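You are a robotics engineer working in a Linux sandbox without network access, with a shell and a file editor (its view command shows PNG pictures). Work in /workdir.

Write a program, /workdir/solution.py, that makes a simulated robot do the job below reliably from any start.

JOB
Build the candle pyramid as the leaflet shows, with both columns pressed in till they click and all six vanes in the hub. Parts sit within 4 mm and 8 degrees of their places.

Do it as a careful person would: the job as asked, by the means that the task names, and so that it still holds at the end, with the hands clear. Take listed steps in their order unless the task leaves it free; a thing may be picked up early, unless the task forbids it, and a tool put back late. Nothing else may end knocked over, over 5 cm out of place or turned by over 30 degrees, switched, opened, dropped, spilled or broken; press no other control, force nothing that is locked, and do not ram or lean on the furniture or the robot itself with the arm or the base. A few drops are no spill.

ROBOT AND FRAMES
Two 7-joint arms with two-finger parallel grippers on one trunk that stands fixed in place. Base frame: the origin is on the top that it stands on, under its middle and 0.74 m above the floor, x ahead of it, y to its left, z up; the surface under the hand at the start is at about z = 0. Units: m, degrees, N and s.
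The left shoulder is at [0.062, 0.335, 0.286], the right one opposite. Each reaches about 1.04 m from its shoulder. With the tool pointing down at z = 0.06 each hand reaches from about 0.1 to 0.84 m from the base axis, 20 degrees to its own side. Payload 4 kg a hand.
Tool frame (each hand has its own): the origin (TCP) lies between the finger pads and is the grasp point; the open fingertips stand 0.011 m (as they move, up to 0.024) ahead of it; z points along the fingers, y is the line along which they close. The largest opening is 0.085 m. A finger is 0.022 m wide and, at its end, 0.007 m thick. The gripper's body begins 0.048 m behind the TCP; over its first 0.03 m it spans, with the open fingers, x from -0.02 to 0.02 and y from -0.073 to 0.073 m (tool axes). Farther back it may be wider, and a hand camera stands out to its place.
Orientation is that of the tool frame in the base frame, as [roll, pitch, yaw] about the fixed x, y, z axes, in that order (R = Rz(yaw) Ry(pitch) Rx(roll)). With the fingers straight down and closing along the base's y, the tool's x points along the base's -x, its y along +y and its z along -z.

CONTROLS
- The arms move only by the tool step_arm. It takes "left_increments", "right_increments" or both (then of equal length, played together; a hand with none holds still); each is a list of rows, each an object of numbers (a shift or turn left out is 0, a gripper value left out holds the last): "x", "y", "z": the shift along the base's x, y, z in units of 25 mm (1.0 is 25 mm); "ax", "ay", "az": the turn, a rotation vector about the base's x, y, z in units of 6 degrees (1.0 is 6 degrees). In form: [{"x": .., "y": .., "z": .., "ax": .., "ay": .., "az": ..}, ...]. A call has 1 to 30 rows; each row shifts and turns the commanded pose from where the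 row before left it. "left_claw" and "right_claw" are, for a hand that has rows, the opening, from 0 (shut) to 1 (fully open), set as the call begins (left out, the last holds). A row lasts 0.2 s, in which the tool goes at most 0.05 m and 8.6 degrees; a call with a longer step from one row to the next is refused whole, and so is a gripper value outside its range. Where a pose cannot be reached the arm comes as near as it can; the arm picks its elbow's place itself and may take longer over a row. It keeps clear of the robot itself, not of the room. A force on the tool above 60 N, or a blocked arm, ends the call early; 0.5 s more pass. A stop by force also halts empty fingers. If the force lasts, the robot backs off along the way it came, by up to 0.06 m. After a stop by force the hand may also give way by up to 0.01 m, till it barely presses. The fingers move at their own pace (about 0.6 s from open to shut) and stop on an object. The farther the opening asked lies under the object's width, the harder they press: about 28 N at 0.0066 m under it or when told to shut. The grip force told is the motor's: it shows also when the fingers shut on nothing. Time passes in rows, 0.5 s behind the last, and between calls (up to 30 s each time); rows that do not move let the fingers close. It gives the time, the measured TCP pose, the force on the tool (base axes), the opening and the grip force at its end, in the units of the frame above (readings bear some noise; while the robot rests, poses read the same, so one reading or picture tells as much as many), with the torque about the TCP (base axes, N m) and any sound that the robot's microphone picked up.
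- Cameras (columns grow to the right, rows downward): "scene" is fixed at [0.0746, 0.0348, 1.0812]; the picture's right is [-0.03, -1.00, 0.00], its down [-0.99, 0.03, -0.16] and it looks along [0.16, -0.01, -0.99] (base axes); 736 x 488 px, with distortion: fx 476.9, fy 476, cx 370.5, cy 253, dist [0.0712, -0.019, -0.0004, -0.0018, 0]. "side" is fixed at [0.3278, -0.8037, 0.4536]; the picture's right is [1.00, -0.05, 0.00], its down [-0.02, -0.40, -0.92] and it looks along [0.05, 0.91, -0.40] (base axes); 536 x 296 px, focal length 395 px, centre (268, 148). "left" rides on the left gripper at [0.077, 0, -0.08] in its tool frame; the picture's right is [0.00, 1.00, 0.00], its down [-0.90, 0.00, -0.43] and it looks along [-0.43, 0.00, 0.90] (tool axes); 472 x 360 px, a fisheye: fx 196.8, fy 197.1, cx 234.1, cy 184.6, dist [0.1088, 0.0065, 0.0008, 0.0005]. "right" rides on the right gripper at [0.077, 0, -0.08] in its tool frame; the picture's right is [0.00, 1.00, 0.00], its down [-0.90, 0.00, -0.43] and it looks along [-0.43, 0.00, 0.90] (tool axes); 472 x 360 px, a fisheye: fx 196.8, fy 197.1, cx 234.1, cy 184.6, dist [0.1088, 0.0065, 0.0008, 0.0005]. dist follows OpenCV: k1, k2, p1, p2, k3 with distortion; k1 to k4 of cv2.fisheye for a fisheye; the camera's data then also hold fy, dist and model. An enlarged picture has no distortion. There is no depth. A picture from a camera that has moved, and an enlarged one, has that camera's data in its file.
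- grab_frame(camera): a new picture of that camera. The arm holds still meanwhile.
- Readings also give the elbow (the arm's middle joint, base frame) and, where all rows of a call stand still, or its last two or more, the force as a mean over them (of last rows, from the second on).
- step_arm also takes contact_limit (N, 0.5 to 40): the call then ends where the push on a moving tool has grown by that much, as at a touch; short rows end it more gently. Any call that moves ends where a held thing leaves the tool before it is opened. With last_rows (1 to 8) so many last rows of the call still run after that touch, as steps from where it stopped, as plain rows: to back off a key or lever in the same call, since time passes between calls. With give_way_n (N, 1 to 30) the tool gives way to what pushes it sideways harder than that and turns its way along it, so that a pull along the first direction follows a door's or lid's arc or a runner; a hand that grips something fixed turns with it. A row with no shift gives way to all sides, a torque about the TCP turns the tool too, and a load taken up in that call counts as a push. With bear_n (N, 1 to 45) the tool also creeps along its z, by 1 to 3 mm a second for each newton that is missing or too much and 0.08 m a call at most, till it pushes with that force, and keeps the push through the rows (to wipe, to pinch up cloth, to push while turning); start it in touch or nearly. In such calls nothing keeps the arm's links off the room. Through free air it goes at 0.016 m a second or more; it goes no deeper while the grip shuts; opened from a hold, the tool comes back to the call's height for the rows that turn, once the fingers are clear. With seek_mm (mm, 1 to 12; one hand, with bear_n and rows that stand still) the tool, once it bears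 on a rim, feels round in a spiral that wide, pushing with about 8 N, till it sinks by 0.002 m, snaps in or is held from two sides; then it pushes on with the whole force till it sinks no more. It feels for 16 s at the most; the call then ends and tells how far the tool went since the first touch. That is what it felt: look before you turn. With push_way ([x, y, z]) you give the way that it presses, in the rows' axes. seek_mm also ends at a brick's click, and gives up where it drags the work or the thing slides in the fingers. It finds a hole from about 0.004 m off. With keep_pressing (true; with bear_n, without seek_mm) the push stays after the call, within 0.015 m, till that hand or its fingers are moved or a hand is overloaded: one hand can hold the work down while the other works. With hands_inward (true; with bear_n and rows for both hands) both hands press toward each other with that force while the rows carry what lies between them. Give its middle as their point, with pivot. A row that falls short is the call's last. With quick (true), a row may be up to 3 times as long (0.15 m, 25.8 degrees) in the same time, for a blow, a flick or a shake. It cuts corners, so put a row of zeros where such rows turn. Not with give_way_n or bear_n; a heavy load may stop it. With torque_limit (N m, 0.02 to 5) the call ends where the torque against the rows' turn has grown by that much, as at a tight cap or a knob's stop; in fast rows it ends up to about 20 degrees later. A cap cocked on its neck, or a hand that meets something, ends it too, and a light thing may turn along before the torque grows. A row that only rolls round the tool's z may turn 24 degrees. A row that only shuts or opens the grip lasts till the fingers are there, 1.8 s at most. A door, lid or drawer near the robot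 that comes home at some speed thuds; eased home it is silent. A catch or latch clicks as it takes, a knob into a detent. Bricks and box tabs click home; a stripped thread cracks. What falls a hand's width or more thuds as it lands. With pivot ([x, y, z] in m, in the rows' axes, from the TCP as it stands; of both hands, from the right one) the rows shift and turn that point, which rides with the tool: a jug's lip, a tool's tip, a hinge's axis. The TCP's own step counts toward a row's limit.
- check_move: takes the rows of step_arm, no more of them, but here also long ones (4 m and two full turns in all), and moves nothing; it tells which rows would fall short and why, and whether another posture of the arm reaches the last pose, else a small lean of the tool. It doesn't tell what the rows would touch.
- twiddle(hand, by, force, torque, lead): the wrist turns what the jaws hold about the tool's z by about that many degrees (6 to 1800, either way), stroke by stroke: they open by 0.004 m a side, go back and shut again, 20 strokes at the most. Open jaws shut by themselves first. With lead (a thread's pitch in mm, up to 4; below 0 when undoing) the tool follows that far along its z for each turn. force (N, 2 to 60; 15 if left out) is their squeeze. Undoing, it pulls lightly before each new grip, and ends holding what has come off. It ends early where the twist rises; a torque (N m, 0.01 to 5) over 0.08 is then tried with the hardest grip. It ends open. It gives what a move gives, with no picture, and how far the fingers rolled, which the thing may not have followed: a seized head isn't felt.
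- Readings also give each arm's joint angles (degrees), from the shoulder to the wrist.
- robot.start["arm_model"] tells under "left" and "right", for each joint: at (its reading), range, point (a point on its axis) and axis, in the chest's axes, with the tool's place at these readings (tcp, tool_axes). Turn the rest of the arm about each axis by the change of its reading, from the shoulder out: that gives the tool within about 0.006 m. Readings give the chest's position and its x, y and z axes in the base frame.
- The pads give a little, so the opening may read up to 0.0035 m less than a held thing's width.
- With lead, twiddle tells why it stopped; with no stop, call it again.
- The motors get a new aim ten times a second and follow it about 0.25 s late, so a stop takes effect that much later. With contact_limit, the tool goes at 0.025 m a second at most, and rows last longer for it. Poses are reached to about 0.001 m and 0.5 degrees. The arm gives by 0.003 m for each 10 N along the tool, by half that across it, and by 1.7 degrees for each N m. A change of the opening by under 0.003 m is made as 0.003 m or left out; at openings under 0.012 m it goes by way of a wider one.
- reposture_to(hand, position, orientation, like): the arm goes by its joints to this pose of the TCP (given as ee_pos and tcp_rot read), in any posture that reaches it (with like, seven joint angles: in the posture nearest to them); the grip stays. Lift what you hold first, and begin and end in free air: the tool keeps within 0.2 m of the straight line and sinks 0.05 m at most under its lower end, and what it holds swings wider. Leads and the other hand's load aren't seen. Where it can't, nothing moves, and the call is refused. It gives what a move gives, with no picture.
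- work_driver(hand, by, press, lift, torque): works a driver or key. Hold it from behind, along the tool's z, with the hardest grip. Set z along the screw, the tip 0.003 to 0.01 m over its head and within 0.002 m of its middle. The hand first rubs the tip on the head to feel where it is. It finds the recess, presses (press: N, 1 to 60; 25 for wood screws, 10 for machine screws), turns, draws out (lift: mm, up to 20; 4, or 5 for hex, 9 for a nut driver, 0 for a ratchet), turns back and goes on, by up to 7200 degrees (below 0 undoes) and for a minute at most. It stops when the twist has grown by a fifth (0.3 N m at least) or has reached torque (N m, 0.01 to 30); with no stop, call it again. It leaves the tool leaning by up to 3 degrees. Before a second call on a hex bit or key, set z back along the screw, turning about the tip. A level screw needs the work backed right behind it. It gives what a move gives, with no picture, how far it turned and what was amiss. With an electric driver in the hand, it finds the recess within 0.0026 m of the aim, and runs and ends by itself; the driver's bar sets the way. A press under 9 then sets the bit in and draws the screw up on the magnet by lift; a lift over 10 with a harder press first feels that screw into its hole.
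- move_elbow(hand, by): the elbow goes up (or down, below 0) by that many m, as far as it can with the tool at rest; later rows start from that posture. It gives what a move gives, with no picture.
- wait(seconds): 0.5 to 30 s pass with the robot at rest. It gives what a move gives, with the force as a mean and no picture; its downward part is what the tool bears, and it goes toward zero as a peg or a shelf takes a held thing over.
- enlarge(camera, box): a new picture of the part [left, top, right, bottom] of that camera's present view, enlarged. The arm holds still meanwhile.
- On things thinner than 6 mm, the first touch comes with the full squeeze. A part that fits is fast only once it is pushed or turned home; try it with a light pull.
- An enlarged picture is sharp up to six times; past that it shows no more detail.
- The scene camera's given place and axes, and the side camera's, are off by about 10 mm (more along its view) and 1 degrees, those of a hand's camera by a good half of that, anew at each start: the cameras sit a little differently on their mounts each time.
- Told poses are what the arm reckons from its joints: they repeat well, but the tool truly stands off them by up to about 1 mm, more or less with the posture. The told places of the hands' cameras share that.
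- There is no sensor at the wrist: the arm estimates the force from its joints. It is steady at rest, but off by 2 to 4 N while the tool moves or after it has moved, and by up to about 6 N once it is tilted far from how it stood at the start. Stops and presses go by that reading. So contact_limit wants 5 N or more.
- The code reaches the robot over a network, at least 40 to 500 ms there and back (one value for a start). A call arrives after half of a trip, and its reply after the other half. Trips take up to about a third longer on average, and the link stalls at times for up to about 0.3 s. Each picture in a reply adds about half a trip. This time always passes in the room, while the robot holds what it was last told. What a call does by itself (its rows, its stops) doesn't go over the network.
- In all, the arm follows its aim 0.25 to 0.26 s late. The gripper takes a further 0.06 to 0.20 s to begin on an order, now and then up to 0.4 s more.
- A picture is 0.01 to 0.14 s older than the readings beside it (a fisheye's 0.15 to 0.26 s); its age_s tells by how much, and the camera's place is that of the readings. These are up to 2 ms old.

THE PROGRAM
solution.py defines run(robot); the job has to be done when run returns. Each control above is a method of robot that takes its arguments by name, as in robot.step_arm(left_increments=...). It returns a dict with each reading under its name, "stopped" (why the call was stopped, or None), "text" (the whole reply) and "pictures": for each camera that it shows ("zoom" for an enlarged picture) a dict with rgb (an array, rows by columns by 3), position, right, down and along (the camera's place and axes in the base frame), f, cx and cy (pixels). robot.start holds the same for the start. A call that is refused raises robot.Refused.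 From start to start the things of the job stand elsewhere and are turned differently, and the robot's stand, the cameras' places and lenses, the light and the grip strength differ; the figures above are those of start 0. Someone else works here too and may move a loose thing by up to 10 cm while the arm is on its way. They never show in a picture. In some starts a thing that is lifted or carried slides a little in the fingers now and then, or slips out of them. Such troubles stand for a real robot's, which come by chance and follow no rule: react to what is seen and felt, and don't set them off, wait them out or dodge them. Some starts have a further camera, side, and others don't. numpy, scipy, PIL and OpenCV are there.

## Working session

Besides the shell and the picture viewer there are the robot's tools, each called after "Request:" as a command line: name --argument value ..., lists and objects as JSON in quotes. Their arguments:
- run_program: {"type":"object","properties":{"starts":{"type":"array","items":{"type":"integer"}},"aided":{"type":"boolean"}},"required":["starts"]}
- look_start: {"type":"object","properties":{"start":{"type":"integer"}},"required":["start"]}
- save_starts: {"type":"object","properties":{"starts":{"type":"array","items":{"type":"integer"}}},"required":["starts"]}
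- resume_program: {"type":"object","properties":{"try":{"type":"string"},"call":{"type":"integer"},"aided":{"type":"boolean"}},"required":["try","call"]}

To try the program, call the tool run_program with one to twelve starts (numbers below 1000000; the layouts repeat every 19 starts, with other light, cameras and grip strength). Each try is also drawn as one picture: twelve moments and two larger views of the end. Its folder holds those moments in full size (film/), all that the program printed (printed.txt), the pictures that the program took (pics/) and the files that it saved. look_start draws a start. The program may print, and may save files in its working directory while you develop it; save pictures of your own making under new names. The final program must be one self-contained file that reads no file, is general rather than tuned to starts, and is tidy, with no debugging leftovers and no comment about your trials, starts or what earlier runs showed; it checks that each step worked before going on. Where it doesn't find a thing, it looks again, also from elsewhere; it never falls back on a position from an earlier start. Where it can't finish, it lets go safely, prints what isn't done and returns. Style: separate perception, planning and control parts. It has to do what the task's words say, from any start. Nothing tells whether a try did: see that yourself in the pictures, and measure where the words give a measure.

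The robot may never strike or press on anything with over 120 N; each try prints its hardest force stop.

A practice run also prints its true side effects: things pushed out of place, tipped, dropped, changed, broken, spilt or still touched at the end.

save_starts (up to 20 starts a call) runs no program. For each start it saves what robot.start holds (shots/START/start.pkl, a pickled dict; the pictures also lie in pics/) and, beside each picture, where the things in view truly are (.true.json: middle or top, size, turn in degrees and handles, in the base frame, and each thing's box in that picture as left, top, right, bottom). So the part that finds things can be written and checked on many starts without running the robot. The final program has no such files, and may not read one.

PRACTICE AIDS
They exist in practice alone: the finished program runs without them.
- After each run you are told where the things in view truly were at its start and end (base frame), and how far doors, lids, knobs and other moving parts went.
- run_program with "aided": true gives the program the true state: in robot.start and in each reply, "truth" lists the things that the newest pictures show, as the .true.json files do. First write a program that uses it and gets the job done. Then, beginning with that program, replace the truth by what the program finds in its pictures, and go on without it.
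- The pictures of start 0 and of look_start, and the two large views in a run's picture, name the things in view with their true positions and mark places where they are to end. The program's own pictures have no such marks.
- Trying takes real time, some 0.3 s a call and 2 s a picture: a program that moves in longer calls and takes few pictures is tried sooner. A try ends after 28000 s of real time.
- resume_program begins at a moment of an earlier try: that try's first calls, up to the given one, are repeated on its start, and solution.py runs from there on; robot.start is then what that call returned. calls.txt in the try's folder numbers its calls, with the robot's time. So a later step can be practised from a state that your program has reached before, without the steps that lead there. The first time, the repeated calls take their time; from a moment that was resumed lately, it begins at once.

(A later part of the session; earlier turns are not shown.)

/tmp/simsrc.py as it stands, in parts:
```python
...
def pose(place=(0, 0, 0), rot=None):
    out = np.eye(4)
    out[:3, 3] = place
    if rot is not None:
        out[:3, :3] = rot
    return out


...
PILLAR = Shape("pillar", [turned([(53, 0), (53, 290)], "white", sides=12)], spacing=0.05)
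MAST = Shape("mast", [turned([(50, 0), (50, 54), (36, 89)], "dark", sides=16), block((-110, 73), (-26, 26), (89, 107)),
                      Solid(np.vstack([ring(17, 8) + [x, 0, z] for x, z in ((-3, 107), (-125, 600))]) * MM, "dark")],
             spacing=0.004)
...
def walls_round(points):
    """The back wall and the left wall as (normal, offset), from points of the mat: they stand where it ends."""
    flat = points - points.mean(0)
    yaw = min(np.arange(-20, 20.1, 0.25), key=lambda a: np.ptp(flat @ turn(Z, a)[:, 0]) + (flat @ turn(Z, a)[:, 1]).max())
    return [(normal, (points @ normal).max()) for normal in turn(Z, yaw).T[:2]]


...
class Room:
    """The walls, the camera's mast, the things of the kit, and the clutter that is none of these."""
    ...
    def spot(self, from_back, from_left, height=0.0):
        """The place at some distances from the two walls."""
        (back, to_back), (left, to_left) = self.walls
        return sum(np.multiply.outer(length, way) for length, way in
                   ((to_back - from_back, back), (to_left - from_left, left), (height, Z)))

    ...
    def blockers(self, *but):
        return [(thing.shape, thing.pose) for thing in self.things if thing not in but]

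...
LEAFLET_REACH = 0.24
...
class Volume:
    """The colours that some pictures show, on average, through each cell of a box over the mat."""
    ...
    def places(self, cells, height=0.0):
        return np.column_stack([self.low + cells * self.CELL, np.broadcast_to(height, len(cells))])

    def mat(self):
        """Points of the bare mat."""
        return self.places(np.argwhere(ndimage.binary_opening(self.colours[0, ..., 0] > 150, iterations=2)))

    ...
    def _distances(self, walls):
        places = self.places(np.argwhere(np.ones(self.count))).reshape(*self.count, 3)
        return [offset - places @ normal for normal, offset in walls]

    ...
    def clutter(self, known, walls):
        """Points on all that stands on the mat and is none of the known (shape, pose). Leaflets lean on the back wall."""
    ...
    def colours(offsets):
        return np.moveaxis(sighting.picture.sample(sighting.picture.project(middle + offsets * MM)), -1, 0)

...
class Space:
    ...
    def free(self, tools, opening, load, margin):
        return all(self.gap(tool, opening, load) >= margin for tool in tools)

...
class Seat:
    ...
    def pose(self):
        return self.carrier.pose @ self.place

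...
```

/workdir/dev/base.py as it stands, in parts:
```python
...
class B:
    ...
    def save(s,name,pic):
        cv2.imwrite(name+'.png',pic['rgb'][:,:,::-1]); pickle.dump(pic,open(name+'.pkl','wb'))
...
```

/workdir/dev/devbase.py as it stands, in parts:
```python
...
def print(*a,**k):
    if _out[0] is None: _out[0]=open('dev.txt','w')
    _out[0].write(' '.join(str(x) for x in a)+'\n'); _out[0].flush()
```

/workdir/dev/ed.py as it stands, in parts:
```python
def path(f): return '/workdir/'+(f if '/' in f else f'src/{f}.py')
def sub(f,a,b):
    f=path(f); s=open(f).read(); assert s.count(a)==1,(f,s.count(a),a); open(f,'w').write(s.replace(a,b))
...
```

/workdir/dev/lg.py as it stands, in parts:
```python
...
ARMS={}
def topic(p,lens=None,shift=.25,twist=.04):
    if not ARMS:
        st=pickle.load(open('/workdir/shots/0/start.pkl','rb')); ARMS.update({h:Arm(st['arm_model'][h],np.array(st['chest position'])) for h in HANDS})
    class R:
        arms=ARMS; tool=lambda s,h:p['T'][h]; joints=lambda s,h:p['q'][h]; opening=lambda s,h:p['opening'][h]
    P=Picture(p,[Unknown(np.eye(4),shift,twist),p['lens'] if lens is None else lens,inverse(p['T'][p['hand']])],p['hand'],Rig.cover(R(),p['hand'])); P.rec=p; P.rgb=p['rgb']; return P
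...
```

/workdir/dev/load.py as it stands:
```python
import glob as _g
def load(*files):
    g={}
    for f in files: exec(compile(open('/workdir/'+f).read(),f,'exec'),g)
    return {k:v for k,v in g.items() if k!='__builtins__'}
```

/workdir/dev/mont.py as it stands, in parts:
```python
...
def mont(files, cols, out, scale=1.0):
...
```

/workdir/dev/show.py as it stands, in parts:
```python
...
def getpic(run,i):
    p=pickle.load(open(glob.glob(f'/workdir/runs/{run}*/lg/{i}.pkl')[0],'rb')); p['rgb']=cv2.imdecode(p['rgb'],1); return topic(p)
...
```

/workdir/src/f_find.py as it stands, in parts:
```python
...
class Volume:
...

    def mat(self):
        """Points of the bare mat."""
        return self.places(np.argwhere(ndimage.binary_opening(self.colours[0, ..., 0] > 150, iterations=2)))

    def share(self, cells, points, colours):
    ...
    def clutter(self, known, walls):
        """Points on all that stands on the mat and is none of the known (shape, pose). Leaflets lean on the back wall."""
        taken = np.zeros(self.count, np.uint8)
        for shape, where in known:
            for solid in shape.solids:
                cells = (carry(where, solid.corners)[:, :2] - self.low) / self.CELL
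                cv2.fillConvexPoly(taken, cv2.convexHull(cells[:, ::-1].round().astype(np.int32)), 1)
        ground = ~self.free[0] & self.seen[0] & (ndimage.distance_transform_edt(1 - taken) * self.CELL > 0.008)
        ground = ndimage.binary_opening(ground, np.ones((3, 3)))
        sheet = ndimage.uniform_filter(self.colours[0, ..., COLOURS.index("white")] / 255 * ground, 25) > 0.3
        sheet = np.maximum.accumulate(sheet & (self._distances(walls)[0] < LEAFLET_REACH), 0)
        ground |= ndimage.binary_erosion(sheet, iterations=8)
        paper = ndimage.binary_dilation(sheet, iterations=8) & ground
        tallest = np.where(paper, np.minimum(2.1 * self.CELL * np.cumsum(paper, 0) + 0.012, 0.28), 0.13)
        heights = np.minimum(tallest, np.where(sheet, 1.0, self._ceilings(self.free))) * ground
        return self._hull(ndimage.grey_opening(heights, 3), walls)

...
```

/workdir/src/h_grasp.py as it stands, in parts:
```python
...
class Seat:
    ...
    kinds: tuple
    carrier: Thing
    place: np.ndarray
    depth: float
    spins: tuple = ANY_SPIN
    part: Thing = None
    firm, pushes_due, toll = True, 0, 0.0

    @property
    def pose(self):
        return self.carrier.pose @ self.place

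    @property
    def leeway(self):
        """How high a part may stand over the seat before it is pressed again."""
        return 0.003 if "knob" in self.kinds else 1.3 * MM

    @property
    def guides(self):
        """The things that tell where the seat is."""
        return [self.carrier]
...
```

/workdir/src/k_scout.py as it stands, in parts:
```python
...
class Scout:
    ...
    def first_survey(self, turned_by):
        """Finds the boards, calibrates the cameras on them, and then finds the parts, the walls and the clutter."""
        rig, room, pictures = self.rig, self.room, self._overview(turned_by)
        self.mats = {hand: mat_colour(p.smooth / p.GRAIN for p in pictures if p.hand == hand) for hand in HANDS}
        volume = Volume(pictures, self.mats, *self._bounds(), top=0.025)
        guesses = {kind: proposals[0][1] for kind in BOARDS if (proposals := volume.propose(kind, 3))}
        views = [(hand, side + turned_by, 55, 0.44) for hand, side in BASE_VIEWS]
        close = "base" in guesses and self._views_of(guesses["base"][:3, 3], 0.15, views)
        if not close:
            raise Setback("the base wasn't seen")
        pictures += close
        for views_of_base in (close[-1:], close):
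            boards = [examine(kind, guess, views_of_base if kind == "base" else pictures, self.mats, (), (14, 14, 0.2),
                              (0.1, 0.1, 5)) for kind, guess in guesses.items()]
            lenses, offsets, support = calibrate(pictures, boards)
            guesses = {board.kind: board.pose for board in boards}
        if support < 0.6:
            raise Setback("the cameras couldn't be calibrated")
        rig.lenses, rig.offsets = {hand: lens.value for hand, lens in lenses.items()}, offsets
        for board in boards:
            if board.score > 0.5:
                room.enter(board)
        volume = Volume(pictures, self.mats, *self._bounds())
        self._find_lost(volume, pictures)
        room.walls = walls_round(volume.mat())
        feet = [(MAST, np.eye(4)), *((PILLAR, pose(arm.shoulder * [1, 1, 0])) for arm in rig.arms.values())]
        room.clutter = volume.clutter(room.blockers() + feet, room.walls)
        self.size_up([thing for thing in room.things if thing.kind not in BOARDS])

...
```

```bash
cd /workdir; ls runs/030_start82 runs/030_start82/film | head -40; cat runs/030_start82/printed.txt | head -50; cat dev/sim.py; cat dev/simall.sh
```

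```text
runs/030_start82:
calls.txt
film
film.png
pics
printed.txt
solution.py

runs/030_start82/film:
00_0s.png
01_65s.png
02_203s.png
03_321s.png
04_532s.png
05_873s.png
06_1342s.png
07_1654s.png
08_2042s.png
09_2518s.png
10_3483s.png
11_4088s.png
Setback: the column isn't where it was.
Setback: the toadstool and its seat weren't seen well.
Setback: the right hand was stopped: stopped in row 5 (right hand): the held thing left the tool; the commanded pose is now the measured one.
Setback: the right hand didn't arrive: stopped in row 4 (right hand): the held thing left the tool; the commanded pose is now the measured one.
Setback: the right hand didn't arrive: stopped in row 6 (right hand): the held thing left the tool; the commanded pose is now the measured one.
Setback: no knob could be taken.
Setback: the knob isn't where it was.
Setback: no knob could be taken.
Setback: the knob isn't where it was.
Setback: no knob could be taken.
Setback: the knob isn't where it was.
Setback: no knob could be taken.
Setback: the knob isn't where it was.
Setback: no knob could be taken.
Setback: the knob isn't where it was.
Setback: no knob could be taken.
Setback: the knob isn't where it was.
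Setback: no knob could be taken.
Setback: the knob isn't where it was.
Setback: no knob could be taken.
Setback: the knob isn't where it was.
Setback: no knob could be taken.
Setback: the knob isn't where it was.
Setback: no knob could be taken.
Not fitted: 1 knob, 1 hub, 6 vane
"""offline kinematic stand-in: python3 sim.py RUN CALL  (perception is taken as perfect)"""
import os,sys; os.environ['OPENBLAS_NUM_THREADS']='1'
import pickle,glob,time,traceback
src=''.join(open(f).read() for f in sorted(glob.glob('/workdir/src/*.py')))
open('/tmp/simsrc.py','w').write(src); exec(compile(src,'/tmp/simsrc.py','exec'))
np.set_printoptions(precision=3,suppress=True,linewidth=220)
LOG=[None]*4; CALLS=[0]; TAG=['']
def dd(a,b): return (difference(a,b)*[1e3,1e3,1e3,57.3,57.3,57.3]).round(2)
WIDTH={}
class Fake:
    class Refused(Exception): pass
    def __init__(s,S):
        s.start=dict(S['readings']); s.start['pictures']={'scene':None}
        s.r={k:v for k,v in s.start.items() if k not in('pictures','arm_model')}; s.r['text']=''; s.r['stopped']=None
        s.arm={h:Arm(s.start['arm_model'][h],np.array(s.start['chest position'])) for h in HANDS}
    def set(s,h,q,T):
        s.r[h+'_joint angles']=q; s.r[h+'_ee_pos']=T[:3,3]; s.r[h+'_tcp_rot']=Rotation.from_matrix(T[:3,:3]).as_euler('xyz',degrees=True)
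    def step_arm(s,**a):
        CALLS[0]+=1; s.r['text']=''
        for h in HANDS:
            if h+'_increments' in a:
                T=pose(s.r[h+'_ee_pos'],Rotation.from_euler('xyz',s.r[h+'_tcp_rot'],degrees=True).as_matrix()); Ts=[]
                for r in a[h+'_increments']:
                    N=pose(T[:3,3]+.025*np.array([r.get(k,0) for k in 'xyz']),Rotation.from_rotvec([6*r.get(k,0) for k in('ax','ay','az')],degrees=True).as_matrix()@T[:3,:3]); Ts+=line(T,N); T=N; s.r['t']+=.2
                q=s.arm[h].follow(np.array(s.r[h+'_joint angles']),Ts)
                if q is None: print('  !! cannot follow',h,np.round(s.r[h+'_joint angles'])); s.r['t']+=.7; return dict(s.r,stopped='blocked')
                s.set(h,q[-1],T)
                if h+'_claw' in a: s.r[h+'_opening']=a[h+'_claw']*.085 or WIDTH[h]
        s.r['t']+=.7; return dict(s.r)
    def reposture_to(s,hand,position,orientation,like):
        CALLS[0]+=1; s.r['t']+=1+np.abs(np.array(like)-s.r[hand+'_joint angles']).max()/20; s.set(hand,np.array(like),s.arm[hand].tool(np.array(like))); return dict(s.r)
Scout.confirm=lambda s,h,p:True
Scout.measure=lambda s,*a:(1.,1.,1.)
for n in('first_survey','survey','search','inspect'): setattr(Scout,n,lambda s,*a:None)
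_sd=Fitter.leave
def lg(s):
    _sd(s); p=s.part; p.state=LOOSE
    if True:
        up=p.pose[2,:3]; best=None
        for rest in sum(RANKED_RESTS[p.kind],[]):
            for way in [rest,*SETTLING.get((p.kind,rest),())]:
                R=resting(p.kind,*way); a=angle_between(R[2,:3],up) if p.kind in SPINS else abs(lean(R)-lean(p.pose))
                if best is None or a<best[0]: best=a,rest,R
        if best[0]<5:
            R=best[2]; k=0 if p.kind in SPINS else 2
            site=pose(p.middle*[1,1,0],turn(Z,heading(p.pose[:3,k])-heading(R[:3,k])))
            p.pose=site@resting(p.kind,*best[1]); print(' settled to',best[1])
Fitter.leave=lg
def sink(s,stage,push,tw=()):
    h=s._height(stage); g=shifted(s.rig.aims[s.hand],-min(push,h)*stage.pose[:3,2]); s.rig.press(s.hand,g,*(swung(g,stage.pose,a) for a in tw)); s.rig.clicks+=push-h>.004; return s._height(stage)
Fitter._sink=sink
_fi=Fitter.__init__
def fi(s,scout,plan): _fi(s,scout,plan); WIDTH[plan.hand]=plan.grasp.width
Fitter.__init__=fi
t=open('/workdir/dev/trace.py').read()
t=t[:t.index('def b_fit')]
t='\n'.join(l for l in t.split('\n') if not l.startswith(("wrapm(Scout,'confirm'","wrapm(Scout,'measure'","wrapm(Scout,'inspect'","wrapm(Rig,'press'","wrapm(Fitter,'_enter'","wrapm(Fitter,'insert'","wrapm(Fitter,'pick'","for n in('first_s")))
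exec(t)
def make(run,call=None):
    fs=sorted(glob.glob(f'/workdir/runs/{run}*/st/*.pkl'),key=lambda f:int(os.path.basename(f)[:-4]))
    S=pickle.load(open(fs[0] if call is None else [f for f in fs if f.endswith(f'/{call}.pkl')][0],'rb'))
    globals()['find_walls']=lambda d:S['walls']
    job=Job(Rig(Fake(S)),S['walls']); restore(job,S); job.rig.aims={h:job.rig.tool(h) for h in HANDS}; return job
if __name__=='__main__':
    d='/workdir/runs/sim_'+sys.argv[1].replace('sim_','')+'/st'; os.makedirs(d,exist_ok=True)
    wrapm(Job,'advance',None,lambda s:pickle.dump(state(s),open(d+'/%d.pkl'%CALLS[0],'wb')))
    Job.PATIENCE=3; job=make(*sys.argv[1:]); job.build(); job.finish(); print('END t %.0f cpu %.0f'%(job.rig.readings['t'],time.process_time()))
#!/bin/bash
# simall.sh RUN...: offline builds, two at a time
mkdir -p /tmp/so; cd /workdir/dev
printf '%s\n' "$@" | xargs -P2 -I{} sh -c 'mkdir -p /tmp/so/{}; python3 -u sim.py {} > /tmp/so/{}/dev.txt 2>&1'
```

View /workdir/runs/030_start82/film/11_4088s.png

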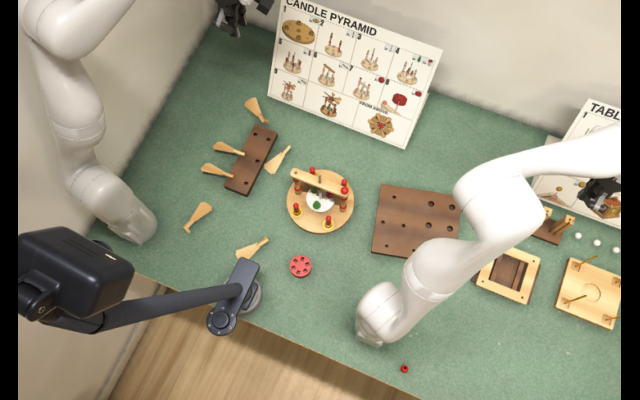

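```bash
cd /workdir; ls runs/030_start82/pics | head; ls runs/030_start82/pics | wc -l; ls shots | head -50; cat src/m_job.py
```

```text
000_left.json
000_left.png
000_right.json
000_right.png
000_scene.json
000_scene.png
000_side.json
000_side.png
004_zoom.json
004_zoom.png
1198
0
1
10
1000
1001
1002
1003
1004
1005
1006
1007
1008
1009
1010
1011
1012
1013
1014
1015
1016
1017
1018
1019
11
12
13
14
15
16
17
18
2
2000
2001
2002
2003
2004
2005
2006
2007
2008
2009
2010
2011
2012
2013
2014
2015
2016
2017


# ======================================================================================================================
# The job
# ======================================================================================================================

class Job:
    """Goes through the leaflet's steps, and sees to it that a setback is made good."""

    PATIENCE, MOST_ROUNDS = 20, 200
    TURNS = (0, 30, -30, 15, -15, 45, -45)

    def __init__(self, rig, walls):
        self.rig, self.room = rig, Room(walls)
        self.mover = Mover(self.rig, self.room)
        self.scout = Scout(self.rig, self.room, self.mover)
        self.steps, self.turns = leaflet_steps(self.room), itertools.cycle(self.TURNS)
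        self.seats = [seat for seats in self.steps for seat in seats]
        self.sought, self.doubtful, self.inspected_at, self.vain_choices = set(), False, None, 0

    def open_seats(self):
        """The empty seats of the first step that has any."""
        return next(filter(None, ([seat for seat in seats if seat.part is None] for seats in self.steps)), [])

    @contextlib.contextmanager
    def working(self, plan):
        """A fitter for a plan; after a setback its hand is freed, and the plan is liked less."""
        fitter, part = Fitter(self.scout, plan), plan.part
        tried = [part, (part, plan.hand), (part, plan.hand, plan.grasp)]
        try:
            yield fitter
        except Setback:
            self.mover.failures.update(tried)
            part.unreached += fitter.origin is None
            self.doubtful |= norm(fitter.tool[:2, 3] - self.seats[0].carrier.pose[:2, 3]) < 0.13
            self.sought.discard(part)
            fitter.back_out()
            raise

    def choose(self, seats, most_moves=5):
        """A plan for one of the parts that belong in some seats: to fit it, or else to put it down better.

        Lying parts need more room and go first, and before all the vanes that the wheel is going to overhang.
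        """
        def distance(part):
            return norm(part.pose[:2, 3] - seats[0].carrier.pose[:2, 3])

        parts = [part for part in self.room.all(*seats[0].kinds) if part.state == LOOSE]
        parts.sort(key=lambda part: (self.mover.failures[part] // 2, lean(part.pose) < 20, distance(part)))
        urgent = [part for part in parts if part.kind == "vane" and distance(part) < 0.24 and self.mover.failures[part] < 2]
        planner = functools.cache(self.mover.planner)
        plans = (planner(part).plan(part, seats, moves) for group in (urgent, parts) for moves in range(1, most_moves + 1)
                 for part in group if moves > 1 or part.unreached < 3)
        return next(filter(None, plans), None)

    def present(self, seats):
        """Turns the turntable till one of some seats on it stands well clear of both columns; gives that seat."""
        turntable, options = seats[0].carrier, []
        home, columns = turntable.pose, heading(turntable.carrier.pose[:3, 0])
        for side in (columns + 90, columns - 90):
            twists = [(wrap(side - heading(seat.pose[:3, 3] - home[:3, 3])), seat) for seat in seats]
            angle, seat = min(twists, key=lambda twist: abs(twist[0]))
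            angle *= abs(angle) > 12
            self.room.move(turntable, home @ spin(angle))
            plan = self.choose([seat], 1)
            self.room.move(turntable, home)
            options.append(((plan.cost if plan else 1000) + 25 * bool(angle) + 0.1 * abs(angle), angle, seat))
        _, angle, seat = min(options, key=lambda option: option[0])
        plan = angle and self.mover.planner(turntable).touch(turntable, SHAFT_GRASP, angle)
        if plan:
            with self.working(plan) as fitter:
                fitter.twist(angle)
        return seat

    def make_way(self, kinds):
        """With no part of some kinds to be had, looks at everything again, and by turns pushes one to where it has room."""
        parts = sorted((part for part in self.room.all(*kinds) if part.state == LOOSE), key=lambda p: self.mover.failures[p])
        plans = (self.mover.planner(part).shove(part) for part in parts)
        self.sought.clear()
        for part in self.room.kit:
            part.unreached = 0
        if self.vain_choices % 2 == 0 and (plan := next(filter(None, plans), None)):
            with self.working(plan) as fitter:
                fitter.shove()
        else:
            self.doubtful, turned_by = True, next(self.turns)
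            self.scout.size_up(parts, turned_by)
            self.scout.survey(turned_by)

    def fit_one(self, seats):
        """Brings a part to one of some seats, or to where it can be taken better."""
        if "tree" in seats[0].kinds:
            seats = [self.present(seats)]
        plan = self.choose(seats)
        self.vain_choices = 0 if plan else self.vain_choices + 1
        if plan is None:
            self.make_way(seats[0].kinds)
            raise Setback(f"no {' or '.join(seats[0].kinds)} could be taken")
        with self.working(plan) as fitter:
            fitter.pick()
            seat = fitter.bring([plan.seat] if isinstance(plan.seat, Spot) else seats)
            if seat is None:
                raise Setback(f"the {plan.part.kind} can't be brought to its place as it is held")
            if isinstance(seat, Spot):
                fitter.set_down(seat)
                fitter.leave()
            else:
                fitter.insert(seat)
                fitter.let_go()
                proud = fitter.check(seat) > seat.leeway
                seat.pushes_due = 2 * (not fitter.clicked if plan.part.kind == "column" else proud)

    def push_home(self, seat):
        seat.pushes_due -= 1
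        part = seat.part
        plan = part.kind in THUMBS and self.mover.planner(part).touch(part, THUMBS[part.kind])
        if plan:
            with self.working(plan) as fitter:
                fitter.push_home()
                if fitter.check(seat) < 2 * MM and (fitter.clicked or part.kind != "column"):
                    seat.pushes_due = 0

    def seek(self):
        """Looks for the things that are newly lost: where they were last, and then all over the top."""
        new, turned_by = [thing for thing in self.room.lost if thing not in self.sought], next(self.turns)
        self.sought.update(new)
        for thing in new:
            if thing.state == LOST and thing.pose is not None:
                self.scout.search(thing.middle, turned_by)
        if any(thing.state == LOST for thing in new):
            self.scout.survey(turned_by)
        self.sought.intersection_update(self.room.lost)
        self.doubtful |= any(thing.state == LOST and thing.pose is not None for thing in new)

    def advance(self):
        """Does the next thing that is to be done; whether all is done.

        The pyramid is inspected after a setback near it, before the bar shuts it, and at the end.
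        """
        seats, (base,) = self.open_seats(), self.room.all("base")
        milestone = "end" if not seats else "bar" if "bar" in seats[0].kinds else None
        proud = [seat for seat in self.seats if seat.part and seat.pushes_due]
        if base.state == LOST:
            self.sought.discard(base)
            self.seek()
            if base.state == LOST:
                raise Setback("the base wasn't found")
        elif self.doubtful or (milestone and not proud and self.inspected_at != milestone):
            self.scout.inspect(self.seats, next(self.turns) / 2)
            self.doubtful, self.inspected_at = False, milestone
        elif not self.sought.issuperset(self.room.lost):
            self.seek()
        elif proud:
            self.push_home(proud[0])
        elif seats:
            self.inspected_at = None if milestone != "bar" else milestone
            self.fit_one(seats)
        else:
            return True
        return False

    def build(self):
        """Works till all is done, or till too many setbacks come in a row."""
        surveyed, setbacks, most_fitted = False, 0, 0
        for _ in range(self.MOST_ROUNDS):
            try:
                if not surveyed:
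                    self.scout.first_survey(next(self.turns))
                    surveyed = True
                elif self.advance():
                    return
            except Setback as setback:
                print(f"Setback: {setback}.")
                setbacks += 1
            fitted = sum(seat.part is not None for seat in self.seats)
            if fitted > most_fitted:
                setbacks, most_fitted = 0, fitted
            if setbacks >= self.PATIENCE:
                return

    def finish(self):
        """Takes both hands away, and tells what isn't done."""
        for hand in HANDS:
            with contextlib.suppress(Setback):
                self.mover.park(hand)
        missing = collections.Counter(" or ".join(seat.kinds) for seat in self.seats if seat.part is None)
        print("Not fitted: " + ", ".join(f"{count} {kind}" for kind, count in missing.items()) if missing
              else "The pyramid is built.")


def run(robot):
    rig = Rig(robot)
    walls = find_walls([robot.start["pictures"]["scene"]]) or find_walls(rig.wide_pictures())
    if walls is None:
        print("Nothing is done: no camera showed the work top.")
        return
    job = Job(rig, walls)
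    job.build()
    job.finish()
```

```bash
cd /workdir/dev; cat d8.py; cat devbase.py; cat ed.py; cat show.py; ls ../runs/028_start63 ../runs/028_start63/st | head -40
```

```text
"""d8.py RUN x y z [first]: crops of logged pictures that show a point"""
from show import *
run=sys.argv[1]; pt=np.array([float(v) for v in sys.argv[2:5]]); first=int(sys.argv[5]) if len(sys.argv)>5 else 0; R=float(sys.argv[6]) if len(sys.argv)>6 else .09
ims=[]
for i in range(first,first+200):
    try: P=getpic(run,i)
    except IndexError: break
    c=carry(through(P.chain),pt)
    if c[2]<=0: continue
    u=P.project(pt); r=int(R*P.focal/c[2]); im=P.rec['rgb']
    if 30<u[0]<im.shape[1]-30 and 30<u[1]<im.shape[0]-30:
        im=cv2.resize(cv2.getRectSubPix(im[...,::-1].copy(),(2*r,2*r),(float(u[0]),float(u[1]))),(360,360)); cv2.putText(im,str(i),(4,16),0,.5,(0,255,255),1); ims.append(im)
    if len(ims)==4: break
cv2.imwrite('/workdir/view/a.png',np.hstack(ims))
import pickle, time, json, traceback
np.set_printoptions(precision=3,suppress=True,linewidth=220)
LOG=[]; CALLS=[0]; MOVES=open('moves.pkl','wb'); WATCH=[]; SAID=[]
_call=Rig.call
def call(self,name,**a):
    CALLS[0]+=1
    q0={h:self.joints(h) for h in HANDS}; T0={h:self.aims[h] for h in HANDS}
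    try: r=_call(self,name,**a)
    except Setback as e:
        print('  >> REFUSED call',CALLS[0],name,{k:np.round(v,3).tolist() if isinstance(v,list) and name!='step_arm' else '' for k,v in a.items()},a.get('hand'),{h:q0[h].round().tolist() for h in HANDS},str(e)[:200]); raise
    if name!='enlarge': pickle.dump((CALLS[0],name,a,q0,T0,{h:self.joints(h) for h in HANDS},r['stopped']),MOVES); MOVES.flush()
    for t in r.get('truth',{}).get('things',[]) if isinstance(r.get('truth'),dict) else r.get('truth',[]):
        if WATCH and any(w in t['name'] for w in WATCH):
            msg=' '.join(map(str,('     truth',t['name'],mm(t.get('centre',t.get('middle'))),t.get('tilt'),t.get('yaw'))))
            if msg not in SAID[-6:]: print(msg); SAID.append(msg)
    ex=[l for l in r['text'].split('\n') if l and not l.startswith(('hardest press','truth','left_','right_','t:','chest','left joints','right joints','stops so far','head pan'))]
    if name!='enlarge' and (ex or r['stopped']): print('  >> call',CALLS[0],name,'t=%.0f'%self.readings['t'],r['stopped'],ex)
    if name=='enlarge':
        p=dict(r['pictures']['zoom']); p['rgb']=cv2.imencode('.png',p['rgb'])[1]
        p.update(hand=a['camera'],box=a['box'],T={h:self.tool(h) for h in HANDS},q={h:self.joints(h) for h in HANDS},opening={h:self.opening(h) for h in HANDS},t=self.readings['t'],call=CALLS[0],lens=self.lenses[a['camera']],offsets=dict(self.offsets),tag=TAG[0])
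        LOG.append(p)
    return r
Rig.call=call
TAG=['']
def dd(a,b): return (difference(a,b)*[1e3,1e3,1e3,57.3,57.3,57.3]).round(2)
_out=[None]
def print(*a,**k):
    if _out[0] is None: _out[0]=open('dev.txt','w')
    _out[0].write(' '.join(str(x) for x in a)+'\n'); _out[0].flush()
def path(f): return '/workdir/'+(f if '/' in f else f'src/{f}.py')
def sub(f,a,b):
    f=path(f); s=open(f).read(); assert s.count(a)==1,(f,s.count(a),a); open(f,'w').write(s.replace(a,b))
def cut(f,a,b,new):
    """replace from the start of a up to (not including) b"""
    f=path(f); s=open(f).read(); i=s.index(a); j=s.index(b,i) if b else len(s); open(f,'w').write(s[:i]+new+s[j:])
"""show.py RUN i j k ...: logged pictures with the fitted shapes drawn in"""
from lg import *
def getpic(run,i):
    p=pickle.load(open(glob.glob(f'/workdir/runs/{run}*/lg/{i}.pkl')[0],'rb')); p['rgb']=cv2.imdecode(p['rgb'],1); return topic(p)
def drawn(P,scale=1.3,shown=None):
    p=P.rec; shown=shown or p.get('shown',[]); al=[(SHAPES[k],T) for k,T in shown+p.get('others',[])]
    ss=[Sighting(P,SHAPES[k],[T],[b for b in al if b[1] is not T]) for k,T in shown]
    if ss: fit(ss,[P.wobble],0,(3,2.5))
    im=overlay(P,ss,scale); cv2.putText(im,' '.join('%s %.2f(%d)'%(s.shape.name[:3],s.support,len(s.points)) for s in ss),(4,16),0,.5,(0,255,255),1); return im
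if __name__=='__main__':
    ims=[drawn(getpic(sys.argv[1],i)) for i in sys.argv[2:]]; mont(ims,min(3,len(ims)),'/workdir/view/a.png')
../runs/028_start63:
calls.txt
dev.txt
film
film.png
lg
moves.pkl
pics
printed.txt
solution.py
st

../runs/028_start63/st:
119.pkl
150.pkl
178.pkl
184.pkl
213.pkl
274.pkl
302.pkl
310.pkl
345.pkl
383.pkl
417.pkl
452.pkl
491.pkl
507.pkl
551.pkl
57.pkl
592.pkl
658.pkl
699.pkl
727.pkl
757.pkl
787.pkl
801.pkl
811.pkl
842.pkl
87.pkl
875.pkl
```

```bash
cd /workdir/dev; cat lg.py; cat trace.py; head -30 ../runs/028_start63/dev.txt | cut -c1-250
```

```text
import pickle,sys,glob
from load import load
globals().update(load(*sorted(f[9:] for f in glob.glob('/workdir/src/*.py')),'dev/tools.py'))
def getlog(run):
    D=pickle.load(open(f'/workdir/runs/{run}/log.pkl','rb'))
    for p in D[0]: p['rgb']=cv2.imdecode(p['rgb'],1)
    return D
ARMS={}
def topic(p,lens=None,shift=.25,twist=.04):
    if not ARMS:
        st=pickle.load(open('/workdir/shots/0/start.pkl','rb')); ARMS.update({h:Arm(st['arm_model'][h],np.array(st['chest position'])) for h in HANDS})
    class R:
        arms=ARMS; tool=lambda s,h:p['T'][h]; joints=lambda s,h:p['q'][h]; opening=lambda s,h:p['opening'][h]
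    P=Picture(p,[Unknown(np.eye(4),shift,twist),p['lens'] if lens is None else lens,inverse(p['T'][p['hand']])],p['hand'],Rig.cover(R(),p['hand'])); P.rec=p; P.rgb=p['rgb']; return P
import json
RUNS={2:'010_start2',**{k:f'011_start{k}' for k in (5,6,8,10,11,16,18)}}
NAMES={'base':'base','knob':'knob','turntable':'turntable','toadstool':'toadstool','tree':'tree','candle':'candle','bar':'bar','hub':'hub','wooden vane':'vane'}
def truth(k):
    out=[]
    for f in glob.glob(f'/workdir/shots/{k%19}/pics/*.true.json'):
        for t in json.load(open(f))['things']:
            kind=[v for n,v in NAMES.items() if n in t['name']][0]
            if not any(norm(np.array(t['centre'])-o[1])<.002 for o in out): out.append((kind,np.array(t['centre']),t['yaw'],t['tilt']))
    return out
import copy, os
Rig.force=lambda s,hand:np.array(s.readings[hand+"_wrist_force"])
def mm(v): return (np.asarray(v)*1e3).round(1)
def wrapm(cls,name,after=None,before=None):
    f=getattr(cls,name)
    def g(self,*a,**k):
        c=before(self,*a,**k) if before else None
        r=f(self,*a,**k)
        if after: after(self,r,c,*a,**k)
        return r
    setattr(cls,name,g)
VERB=[2]
def T(rig): return 't%.0f c%d'%(rig.readings['t'],CALLS[0])
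CPU=[0]
def a_plan(s,r,c,scout,p):
    print('\nPLAN',T(s.rig),p.part.kind,mm(p.part.middle),'lean %.0f'%lean(p.part.pose),p.hand,type(p.seat).__name__,'cost %.0f/%.0f'%(p.grasp.cost,p.cost),'tilt %.0f side %.0f'%(180-lean(p.part.pose@p.tool),heading((p.part.pose@p.tool)[:3,0])),'cpu %.0f'%time.process_time())
wrapm(Fitter,'__init__',a_plan)
wrapm(Scout,'confirm',lambda s,r,c,h,p:print(' confirm %.2f'%p.score,mm(p.middle-c[0]),'%.1f'%np.degrees(norm(difference(c[1],p.pose)[3:])),'pic',len(LOG)-1),lambda s,h,p:(TAG.__setitem__(0,'confirm'),p.middle,p.pose)[1:])
def a_meas(s,r,c,part,chain,stage,places,hands,reach,*a):
    P=through(chain)
    print(' meas',''.join(h[0] for h in hands),'sup %.2f %.2f %.2f'%r,'part',dd(c[0],P).round(1),'guide',dd(c[1],stage.pose).round(1),'off',mm(P[:3,3]-stage.pose[:3,3]),'%.1f'%np.degrees(norm(difference(stage.nearest(P),P)[3:])),'pic',len(LOG)-len(hands))
    G=Places.under(stage.guides)
    for p in LOG[-len(hands):]: p['shown']=[(part.kind,P)]+[(g.kind,g.pose) for g in G]; p['others']=[(t.kind,t.pose) for t in s.room.things if t is not part and t not in G]; p['before']=c[0]
wrapm(Scout,'measure',a_meas,lambda s,part,chain,stage,*a:(TAG.__setitem__(0,'meas'),through(chain),stage.pose)[1:])
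def a_insp(s,r,c,seats,*a):
    print('INSPECT',T(s.rig),'pics',c,'..',len(LOG)-1,'cpu %.0f'%time.process_time())
    for p in LOG[c:]: p['shown']=[(t.kind,t.pose) for t in s.room.things if t.lineage[0].kind=='base']; p['others']=[(t.kind,t.pose) for t in s.room.things if t.lineage[0].kind!='base']
    for q in seats:
        if q.part: print('   ',q.part.kind,dd(q.nearest(q.part.pose),q.part.pose).round(1),'%.2f'%q.part.score,q.pushes_due or '')
wrapm(Scout,'inspect',a_insp,lambda s,*a:(TAG.__setitem__(0,'inspect'),len(LOG))[1])
wrapm(Room,'lose',None,lambda s,t:print(' LOSE',t.kind,t.state,mm(t.middle)))
def a_watch(s,r,c,hand,part,stage,*a):
    d=s.rig.camera(other_hand(hand))[:3,3]-stage.mouths().mean(0); print(' watch',r,T(s.rig),'side %.0f (own %.0f) elev %.0f dist %.2f cpu %.1f'%(heading(d),heading(s.rig.tool(hand)[:3,0]),90-angle_between(d,Z),norm(d),time.process_time()-c))
wrapm(Scout,'watch',a_watch,lambda s,*a:time.process_time())
wrapm(Fitter,'pick',lambda s,r,c:print(' picked',T(s.rig),'opening',mm(s.rig.opening(s.hand))))
def a_press(s,r,c,hand,goal,*a): print('  press',T(s),'asked',mm(goal[2,3]-c[2,3]),'got',mm(s.tool(hand)[:3,3]-c[:3,3]),'Fmax',FMAX[0],'F',s.force(hand),'tw' if a else '')
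wrapm(Rig,'press',a_press,lambda s,hand,*a:s.tool(hand))
wrapm(Fitter,'_enter',lambda s,r,c,st:print(' entered',T(s.rig),'off',mm(s.part.pose[:3,3]-st.pose[:3,3])))
wrapm(Fitter,'insert',lambda s,r,c,st:print(' inserted',T(s.rig),'clicked',s.clicked,'off',mm(s.part.pose[:3,3]-st.pose[:3,3]),'F',s.rig.force(s.hand)))
wrapm(Mover,'park',lambda s,r,c,h,*a:print(' park',h,r,T(s.rig)))
def a_play(s,r,c,hand,stops,step,**k):
    if step==.0012: FMAX[0]=s.force(hand)
FMAX=[0]; wrapm(Rig,'_play',a_play)
def a_glide(s,r,c,hand,stops,step=.04,*a,**k):
    if VERB[0]>2 and stops and step<.02: print('    glide',mm(stops[-1][:3,3]-c[:3,3]),'miss',mm(s.tool(hand)[:3,3]-stops[-1][:3,3]),'%.2f'%np.degrees(norm(difference(stops[-1],s.tool(hand))[3:])),'F',s.force(hand))
wrapm(Rig,'glide',a_glide,lambda s,hand,*a,**k:s.tool(hand))
def a_survey(s,r,c,*a):
    print('SURVEY',T(s.rig),'lost',[t.kind for t in s.room.kit if t.state==LOST],' '.join('%s%.0f'%(t.kind[:2],100*t.score) for t in s.room.things),'cpu %.0f'%time.process_time())
for n in('first_survey','survey','search'): wrapm(Scout,n,a_survey,lambda s,*a:TAG.__setitem__(0,'survey'))
def a_study(s,r,c,k,*a):
    print(' STUDY',T(s.rig),mm(k.middle),'lean %.0f heading %.0f'%(lean(k.pose),heading(k.pose[:3,2])),'pics',c,'..',len(LOG)-1)
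    for p in LOG[c:]: p['shown']=[('knob',k.pose)]; p['others']=[(t.kind,t.pose) for t in s.room.things if t is not k]
wrapm(Scout,'_study_knob',a_study,lambda s,k,*a:len(LOG))
def state(job):
    """the world model, for resuming"""
    pack=lambda t:None if t is None else job.room.kit.index(t)
    return dict(kit=[(t.pose,t.score,t.state,None) for t in job.room.kit],walls=job.room.walls,clutter=job.room.clutter,lenses=job.rig.lenses,offsets=job.rig.offsets,mats=job.scout.mats,seats=[[pack(s.part) for s in g] for g in job.steps],readings={k:v for k,v in job.rig.readings.items() if k!='pictures'},call=CALLS[0])
def restore(job,S):
    kit=job.room.kit
    for t,(p,sc,st,c) in zip(kit,S['kit']): t.pose,t.score,t.state=p,sc,st
    job.room.walls,job.room.clutter,job.rig.lenses,job.rig.offsets,job.scout.mats=S['walls'],S['clutter'],S['lenses'],S['offsets'],S['mats']
    for g,ps in zip(job.steps,S['seats']):
        for s,p in zip(g,ps):
            if p is not None: s.book(kit[p])
    CALLS[0]=S['call']; job.rig.aims={h:job.rig.tool(h) for h in HANDS}
def b_fit(s,*a):
    os.makedirs('st',exist_ok=True); S=state(s); S['clutter']=S['clutter'].astype(np.float32); pickle.dump(S,open('st/%d.pkl'%CALLS[0],'wb')); flush()
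def flush():
    os.makedirs('lg',exist_ok=True)
    for i,p in enumerate(LOG):
        if p is not None: pickle.dump(p,open('lg/%d.pkl'%i,'wb')); LOG[i]=None
wrapm(Job,'advance',None,b_fit)
RESUME=None
if os.path.exists('/workdir/dev/resume.txt'): RESUME=open('/workdir/dev/resume.txt').read().split()
_run=run
def run(robot):
    t0=time.time()
    try:
        if RESUME:
            S=pickle.load(open(f'/workdir/runs/{RESUME[0]}/st/{RESUME[1]}.pkl','rb')); robot.start={**S['readings'],**robot.start}
            globals()['find_walls']=lambda d:S['walls']; robot.start['pictures']={'scene':None}
            Scout.first_survey=lambda s,*a:None
            _init=Job.__init__
            def init(s,*r): _init(s,*r); restore(s,S)
            Job.__init__=init
        _run(robot)
    except Exception: print(traceback.format_exc())
    flush(); print('END real %.0f cpu %.0f calls %d'%(time.time()-t0,time.process_time(),CALLS[0]))
 park left True t55 c38
SURVEY t131 c57 lost [] ba91 ho93 ra94 tu95 hu91 ba97 co80 co80 va92 va91 va90 va90 va89 va86 ca96 ca96 ca94 ca92 tr85 tr74 to87 kn90 kn88 cpu 34
SURVEY t131 c57 lost [] ba91 ho93 ra94 tu95 hu91 ba97 co80 co80 va92 va91 va90 va90 va89 va86 ca96 ca96 ca94 ca92 tr85 tr74 to87 kn90 kn88 cpu 34

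PLAN t131 c57 column [ 314.8 -255.3   85.3] lean 0 right Seat cost 0/39 tilt 0 side 136 cpu 35
 confirm 0.80 [ 0.3  0.3 -0. ] 0.7 pic 31
 picked t146 c65 opening 6.0
 meas r sup 0.93 0.82 0.82 part [-0.2  0.2  2.5 -0.3 -0.2  0.3] guide [ 0.4  0.  -0.1  0.   0.  -0.1] off [-0.2 -0.2 83.1] 0.3 pic 32
 watch True t160 c70 side 60 (own -165) elev 29 dist 0.22 cpu 0.6
 meas rl sup 0.72 0.81 0.81 part [ 0.5 -0.4 -1.8  0.2  0.2  0.4] guide [-0.   0.2  0.3 -0.   0.   0. ] off [ 0.8  0.5 20.1] 0.1 pic 33
 meas rl sup 0.69 0.82 0.82 part [-0.1  0.3  0.1  0.1  0.   0.4] guide [ 0. -0.  0. -0.  0.  0.] off [-0.4 -0.8 13. ] 0.2 pic 35
  press t168 c78 asked -5.5 got [-0.1  0.  -5.4] Fmax [-1.   0.3  1.5] F [-1.   0.3  1.5] 
 entered t168 c78 off [0.9 0.2 6.6]
  press t169 c79 asked -4.1 got [ 0.3  0.2 -4.4] Fmax [-0.1  0.9  0.9] F [-0.1  0.9  0.9] 
  press t172 c81 asked -1.9 got [-0.2 -0.5 -0.7] Fmax [-0.2  0.6  3.3] F [-0.2  0.8  0.9] 
  >> call 82 step_arm t=174 None ['heard: snap']
  press t176 c83 asked -4.6 got [-0.5  0.2 -1.4] Fmax [-0.7 -0.3  7.8] F [0.  0.8 1.1] 
 inserted t176 c83 clicked True off [0.8 0.1 0.1] F [0.  0.8 1.1]
 meas rl sup 0.72 0.79 0.79 part [-0.   0.5 -0.6  0.4  0.2  0.6] guide [ 0.3 -0.4  0.1  0.   0.  -0.1] off [-0.   0.  -0.7] 0.0 pic 37

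PLAN t180 c87 column [ 327.3 -307.9   85.3] lean 0 right Seat cost 0/39 tilt 0 side 120 cpu 37
 confirm 0.82 [0.5 0.2 0. ] 0.6 pic 39
 picked t195 c95 opening 6.0
 meas r sup 0.92 0.74 0.74 part [-0.4  0.8  2.3 -0.2 -0.  -0.2] guide [-0.7 -0.2 -0.1  0.  -0.   0. ] off [-0.4  1.3 81.7] 0.4 pic 40
 watch True t204 c99 side 72 (own 135) elev 19 dist 0.32 cpu 0.4
 meas rl sup 0.77 0.78 0.78 part [ 0.3 -0.2 -0.8  0.1  0.  -0.2] guide [ 0.2  0.  -0.3 -0.  -0.   0. ] off [ 0.6  0.  21.3] 0.2 pic 41
 meas rl sup 0.70 0.78 0.78 part [ 0.1 -0.1 -1.2  0.1  0.1 -0.2] guide [ 0.  -0.1  0.   0.  -0.  -0. ] off [ 0.3 -0.3 12. ] 0.1 pic 43
  press t213 c108 asked -5.2 got [-0.4 -0.5 -4.5] Fmax [0.4 0.6 0.9] F [0.4 0.5 0.9] 
 entered t213 c108 off [-0.1  0.   7.2]
  press t215 c109 asked -4.1 got [ 0.   0.  -3.9] Fmax [-0.2  0.2  0.5] F [-0.2  0.2  0.5] 
```

```bash
cd /workdir/dev; cat > /tmp/e.py <<'EOF'
from ed import *
sub('f_find','''    def mat(self):
        """Points of the bare mat."""
        return self.places(np.argwhere(ndimage.binary_opening(self.colours[0, ..., 0] > 150, iterations=2)))
''','''    @property
    def bare(self):
        """Which cells show the bare mat."""
        return ndimage.binary_opening(self.colours[0, ..., 0] > 150, iterations=2)
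''')
sub('f_find','''        ground = ~self.free[0] & self.seen[0] & (ndimage.distance_transform_edt(1 - taken) * self.CELL > 0.008)
        ground = ndimage.binary_opening(ground, np.ones((3, 3)))
''','''        from_back = self._distances(walls)[0]
        ground = ~self.free[0] & self.seen[0] & (ndimage.distance_transform_edt(1 - taken) * self.CELL > 0.008)
        ground = ndimage.binary_opening(ground & (from_back < from_back[self.bare].max() - 0.008), np.ones((3, 3)))
''')
sub('f_find','(self._distances(walls)[0] < LEAFLET_REACH), 0)\n        ground |=','(from_back < LEAFLET_REACH), 0)\n        ground |=')
sub('k_scout','walls_round(volume.mat())','walls_round(volume.places(np.argwhere(volume.bare)))')
EOF
PYTHONPATH=.:$PYTHONPATH python3 /tmp/e.py; grep -n "\.mat()" ../src/*.py
cat > /tmp/c.py <<'EOF'
from show import *
import os
ims=[]
for run in sys.argv[1:]:
    fs=sorted(glob.glob(f'/workdir/runs/{run}/st/*.pkl'),key=lambda f:int(os.path.basename(f)[:-4])); S=pickle.load(open(fs[0],'rb'))
    pics=[]
    for i in range(28):
        p=pickle.load(open(f'/workdir/runs/{run}/lg/{i}.pkl','rb')); p['rgb']=cv2.imdecode(p['rgb'],1); pics.append(topic(p,S['lenses'][p['hand']]))
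    room=Room(S['walls'])
    for t,(p,sc,st,c) in zip(room.kit,S['kit']): t.pose,t.score,t.state=p,sc,st
    V=Volume(pics,S['mats'],room.spot(0.79, 1.25), room.spot(-0.03, -0.04))
    feet=[(MAST, np.eye(4)), *((PILLAR, pose(arm.shoulder * [1, 1, 0])) for arm in ARMS.values())]
    cl=V.clutter(room.blockers()+feet,room.walls)
    fb=V._distances(room.walls)[0]
    print(run,'walls',[(n.round(2),round(o,3)) for n,o in room.walls],'mat depth',fb[V.bare].max(),len(cl),len(S['clutter']))
    im=np.full((500,700,3),255,np.uint8)
    def px(p): return (int(350-p[1]*450),int(420-p[0]*450))
    for p in V.places(np.argwhere(V.bare))[::3]: im[min(499,max(0,px(p)[1])),min(699,max(0,px(p)[0]))]=(150,220,150)
    for p in S['clutter']: cv2.circle(im,px(p),1,(0,0,255),-1)
    for p in cl: cv2.circle(im,px(p),1,(0,0,0),-1)
    ims.append(im); np.save(f'/tmp/cl_{run}.npy',cl)
mont(ims,2,'/workdir/view/a.png')
EOF
PYTHONPATH=.:$PYTHONPATH python3 /tmp/c.py 028_start63 028_start45 029_start67 029_start70
```

```text
028_start63 walls [(array([1., 0., 0.]), np.float64(0.748)), (array([0., 1., 0.]), np.float64(0.442))] mat depth 0.7925000000000001 21562 26752
028_start45 walls [(array([1., 0., 0.]), np.float64(0.745)), (array([0., 1., 0.]), np.float64(0.645))] mat depth 0.7900000000000001 20781 25617
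029_start67 walls [(array([1., 0., 0.]), np.float64(0.745)), (array([0., 1., 0.]), np.float64(0.543))] mat depth 0.795 20917 22526
029_start70 walls [(array([1., 0., 0.]), np.float64(0.748)), (array([0., 1., 0.]), np.float64(0.545))] mat depth 0.7925000000000001 25750 31092
```

View /workdir/view/a.png

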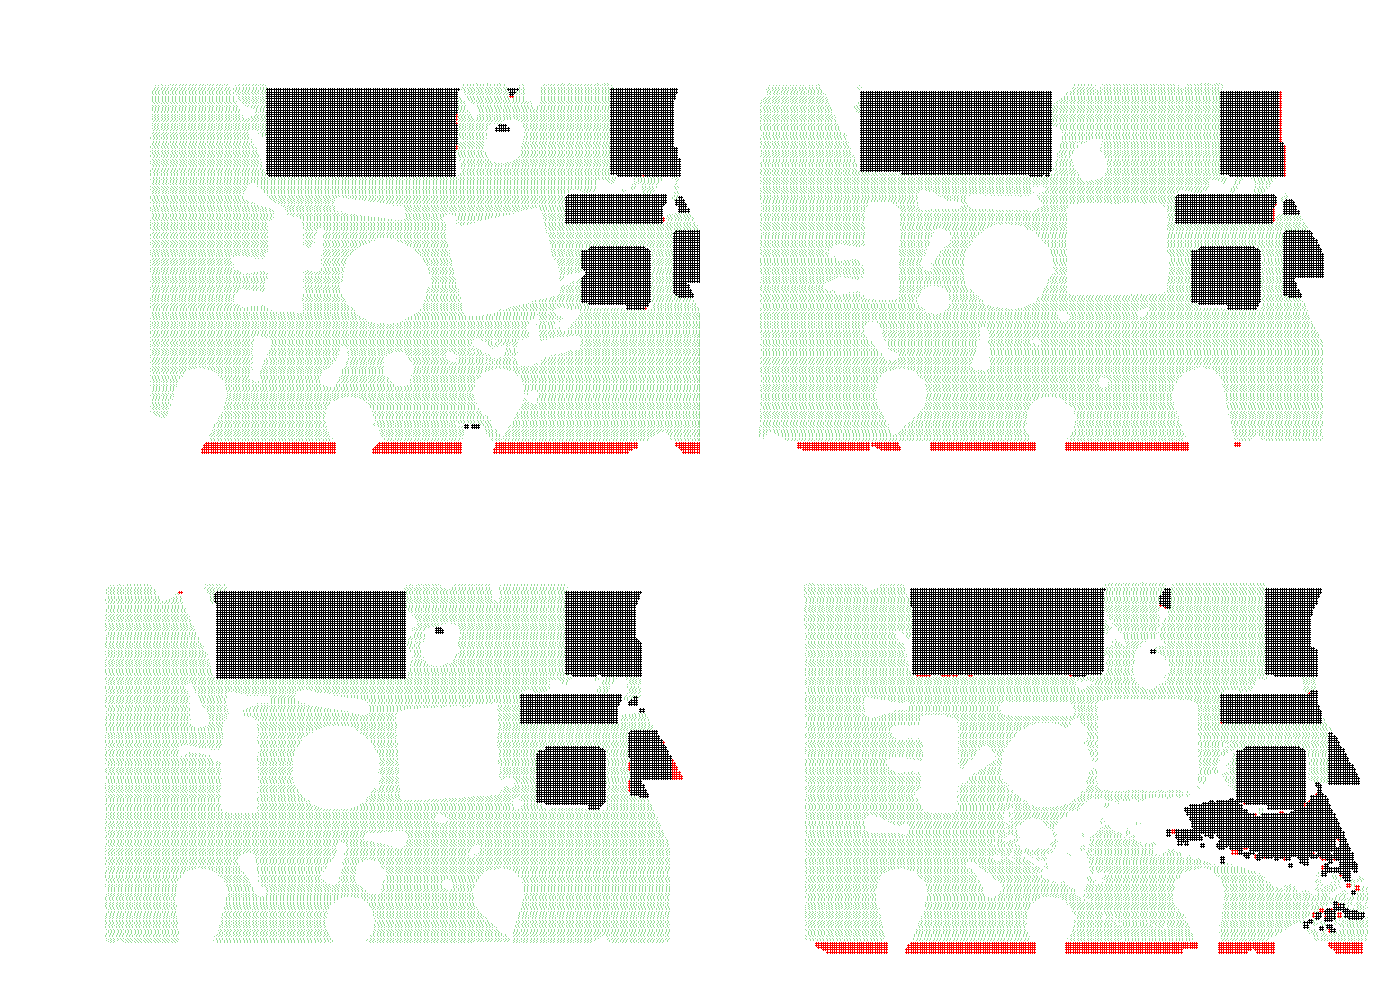

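```bash
cd /workdir/dev; cat > /tmp/c2.py <<'EOF'
from show import *
run=sys.argv[1]
cl=np.load(f'/tmp/cl_{run}.npy'); m=(cl[:,0]<.24)&(cl[:,0]>.05)&(cl[:,1]<-.3)&(cl[:,1]>-.65); print(np.percentile(cl[m,2],[10,50,90,100]))
ims=[cv2.resize(getpic(run,i).rec['rgb'][...,::-1],(330,275)) for i in range(24)]
mont(ims,4,'/workdir/view/a.png')
EOF
PYTHONPATH=.:$PYTHONPATH python3 /tmp/c2.py 029_start70; head -8 ../runs/029_start70/dev.txt | cut -c1-200
```

```text
[0.01  0.055 0.11  0.13 ]
SURVEY t123 c51 lost [] ba87 ho88 ra86 tu86 hu81 ba98 co84 co82 va94 va93 va92 va91 va89 va87 ca96 ca94 ca94 ca92 tr73 tr63 to90 kn90 kn87 cpu 34
SURVEY t141 c58 lost [] ba87 ho88 ra86 tu86 hu81 ba98 co84 co82 va94 va93 va92 va91 va89 va87 ca96 ca94 ca94 ca92 tr73 tr63 to90 kn90 kn87 cpu 36
SURVEY t141 c58 lost [] ba87 ho88 ra86 tu86 hu81 ba98 co84 co82 va94 va93 va92 va91 va89 va87 ca96 ca94 ca94 ca92 tr73 tr63 to90 kn90 kn87 cpu 36

PLAN t141 c58 column [ 372.4 -127.    85.3] lean 0 right Seat cost 0/22 tilt 0 side 76 cpu 36
 confirm 0.82 [-0.5 -0.5  0. ] 2.0 pic 34
 picked t157 c67 opening 6.0
 meas r sup 0.90 0.82 0.82 part [ 0.4  0.8 -7.2 -0.5  0.   0.3] guide [-0.5  0.6 -0.5  0.  -0.  -0.1] off [ 1.2  1.2 73.6] 0.6 pic 35
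```

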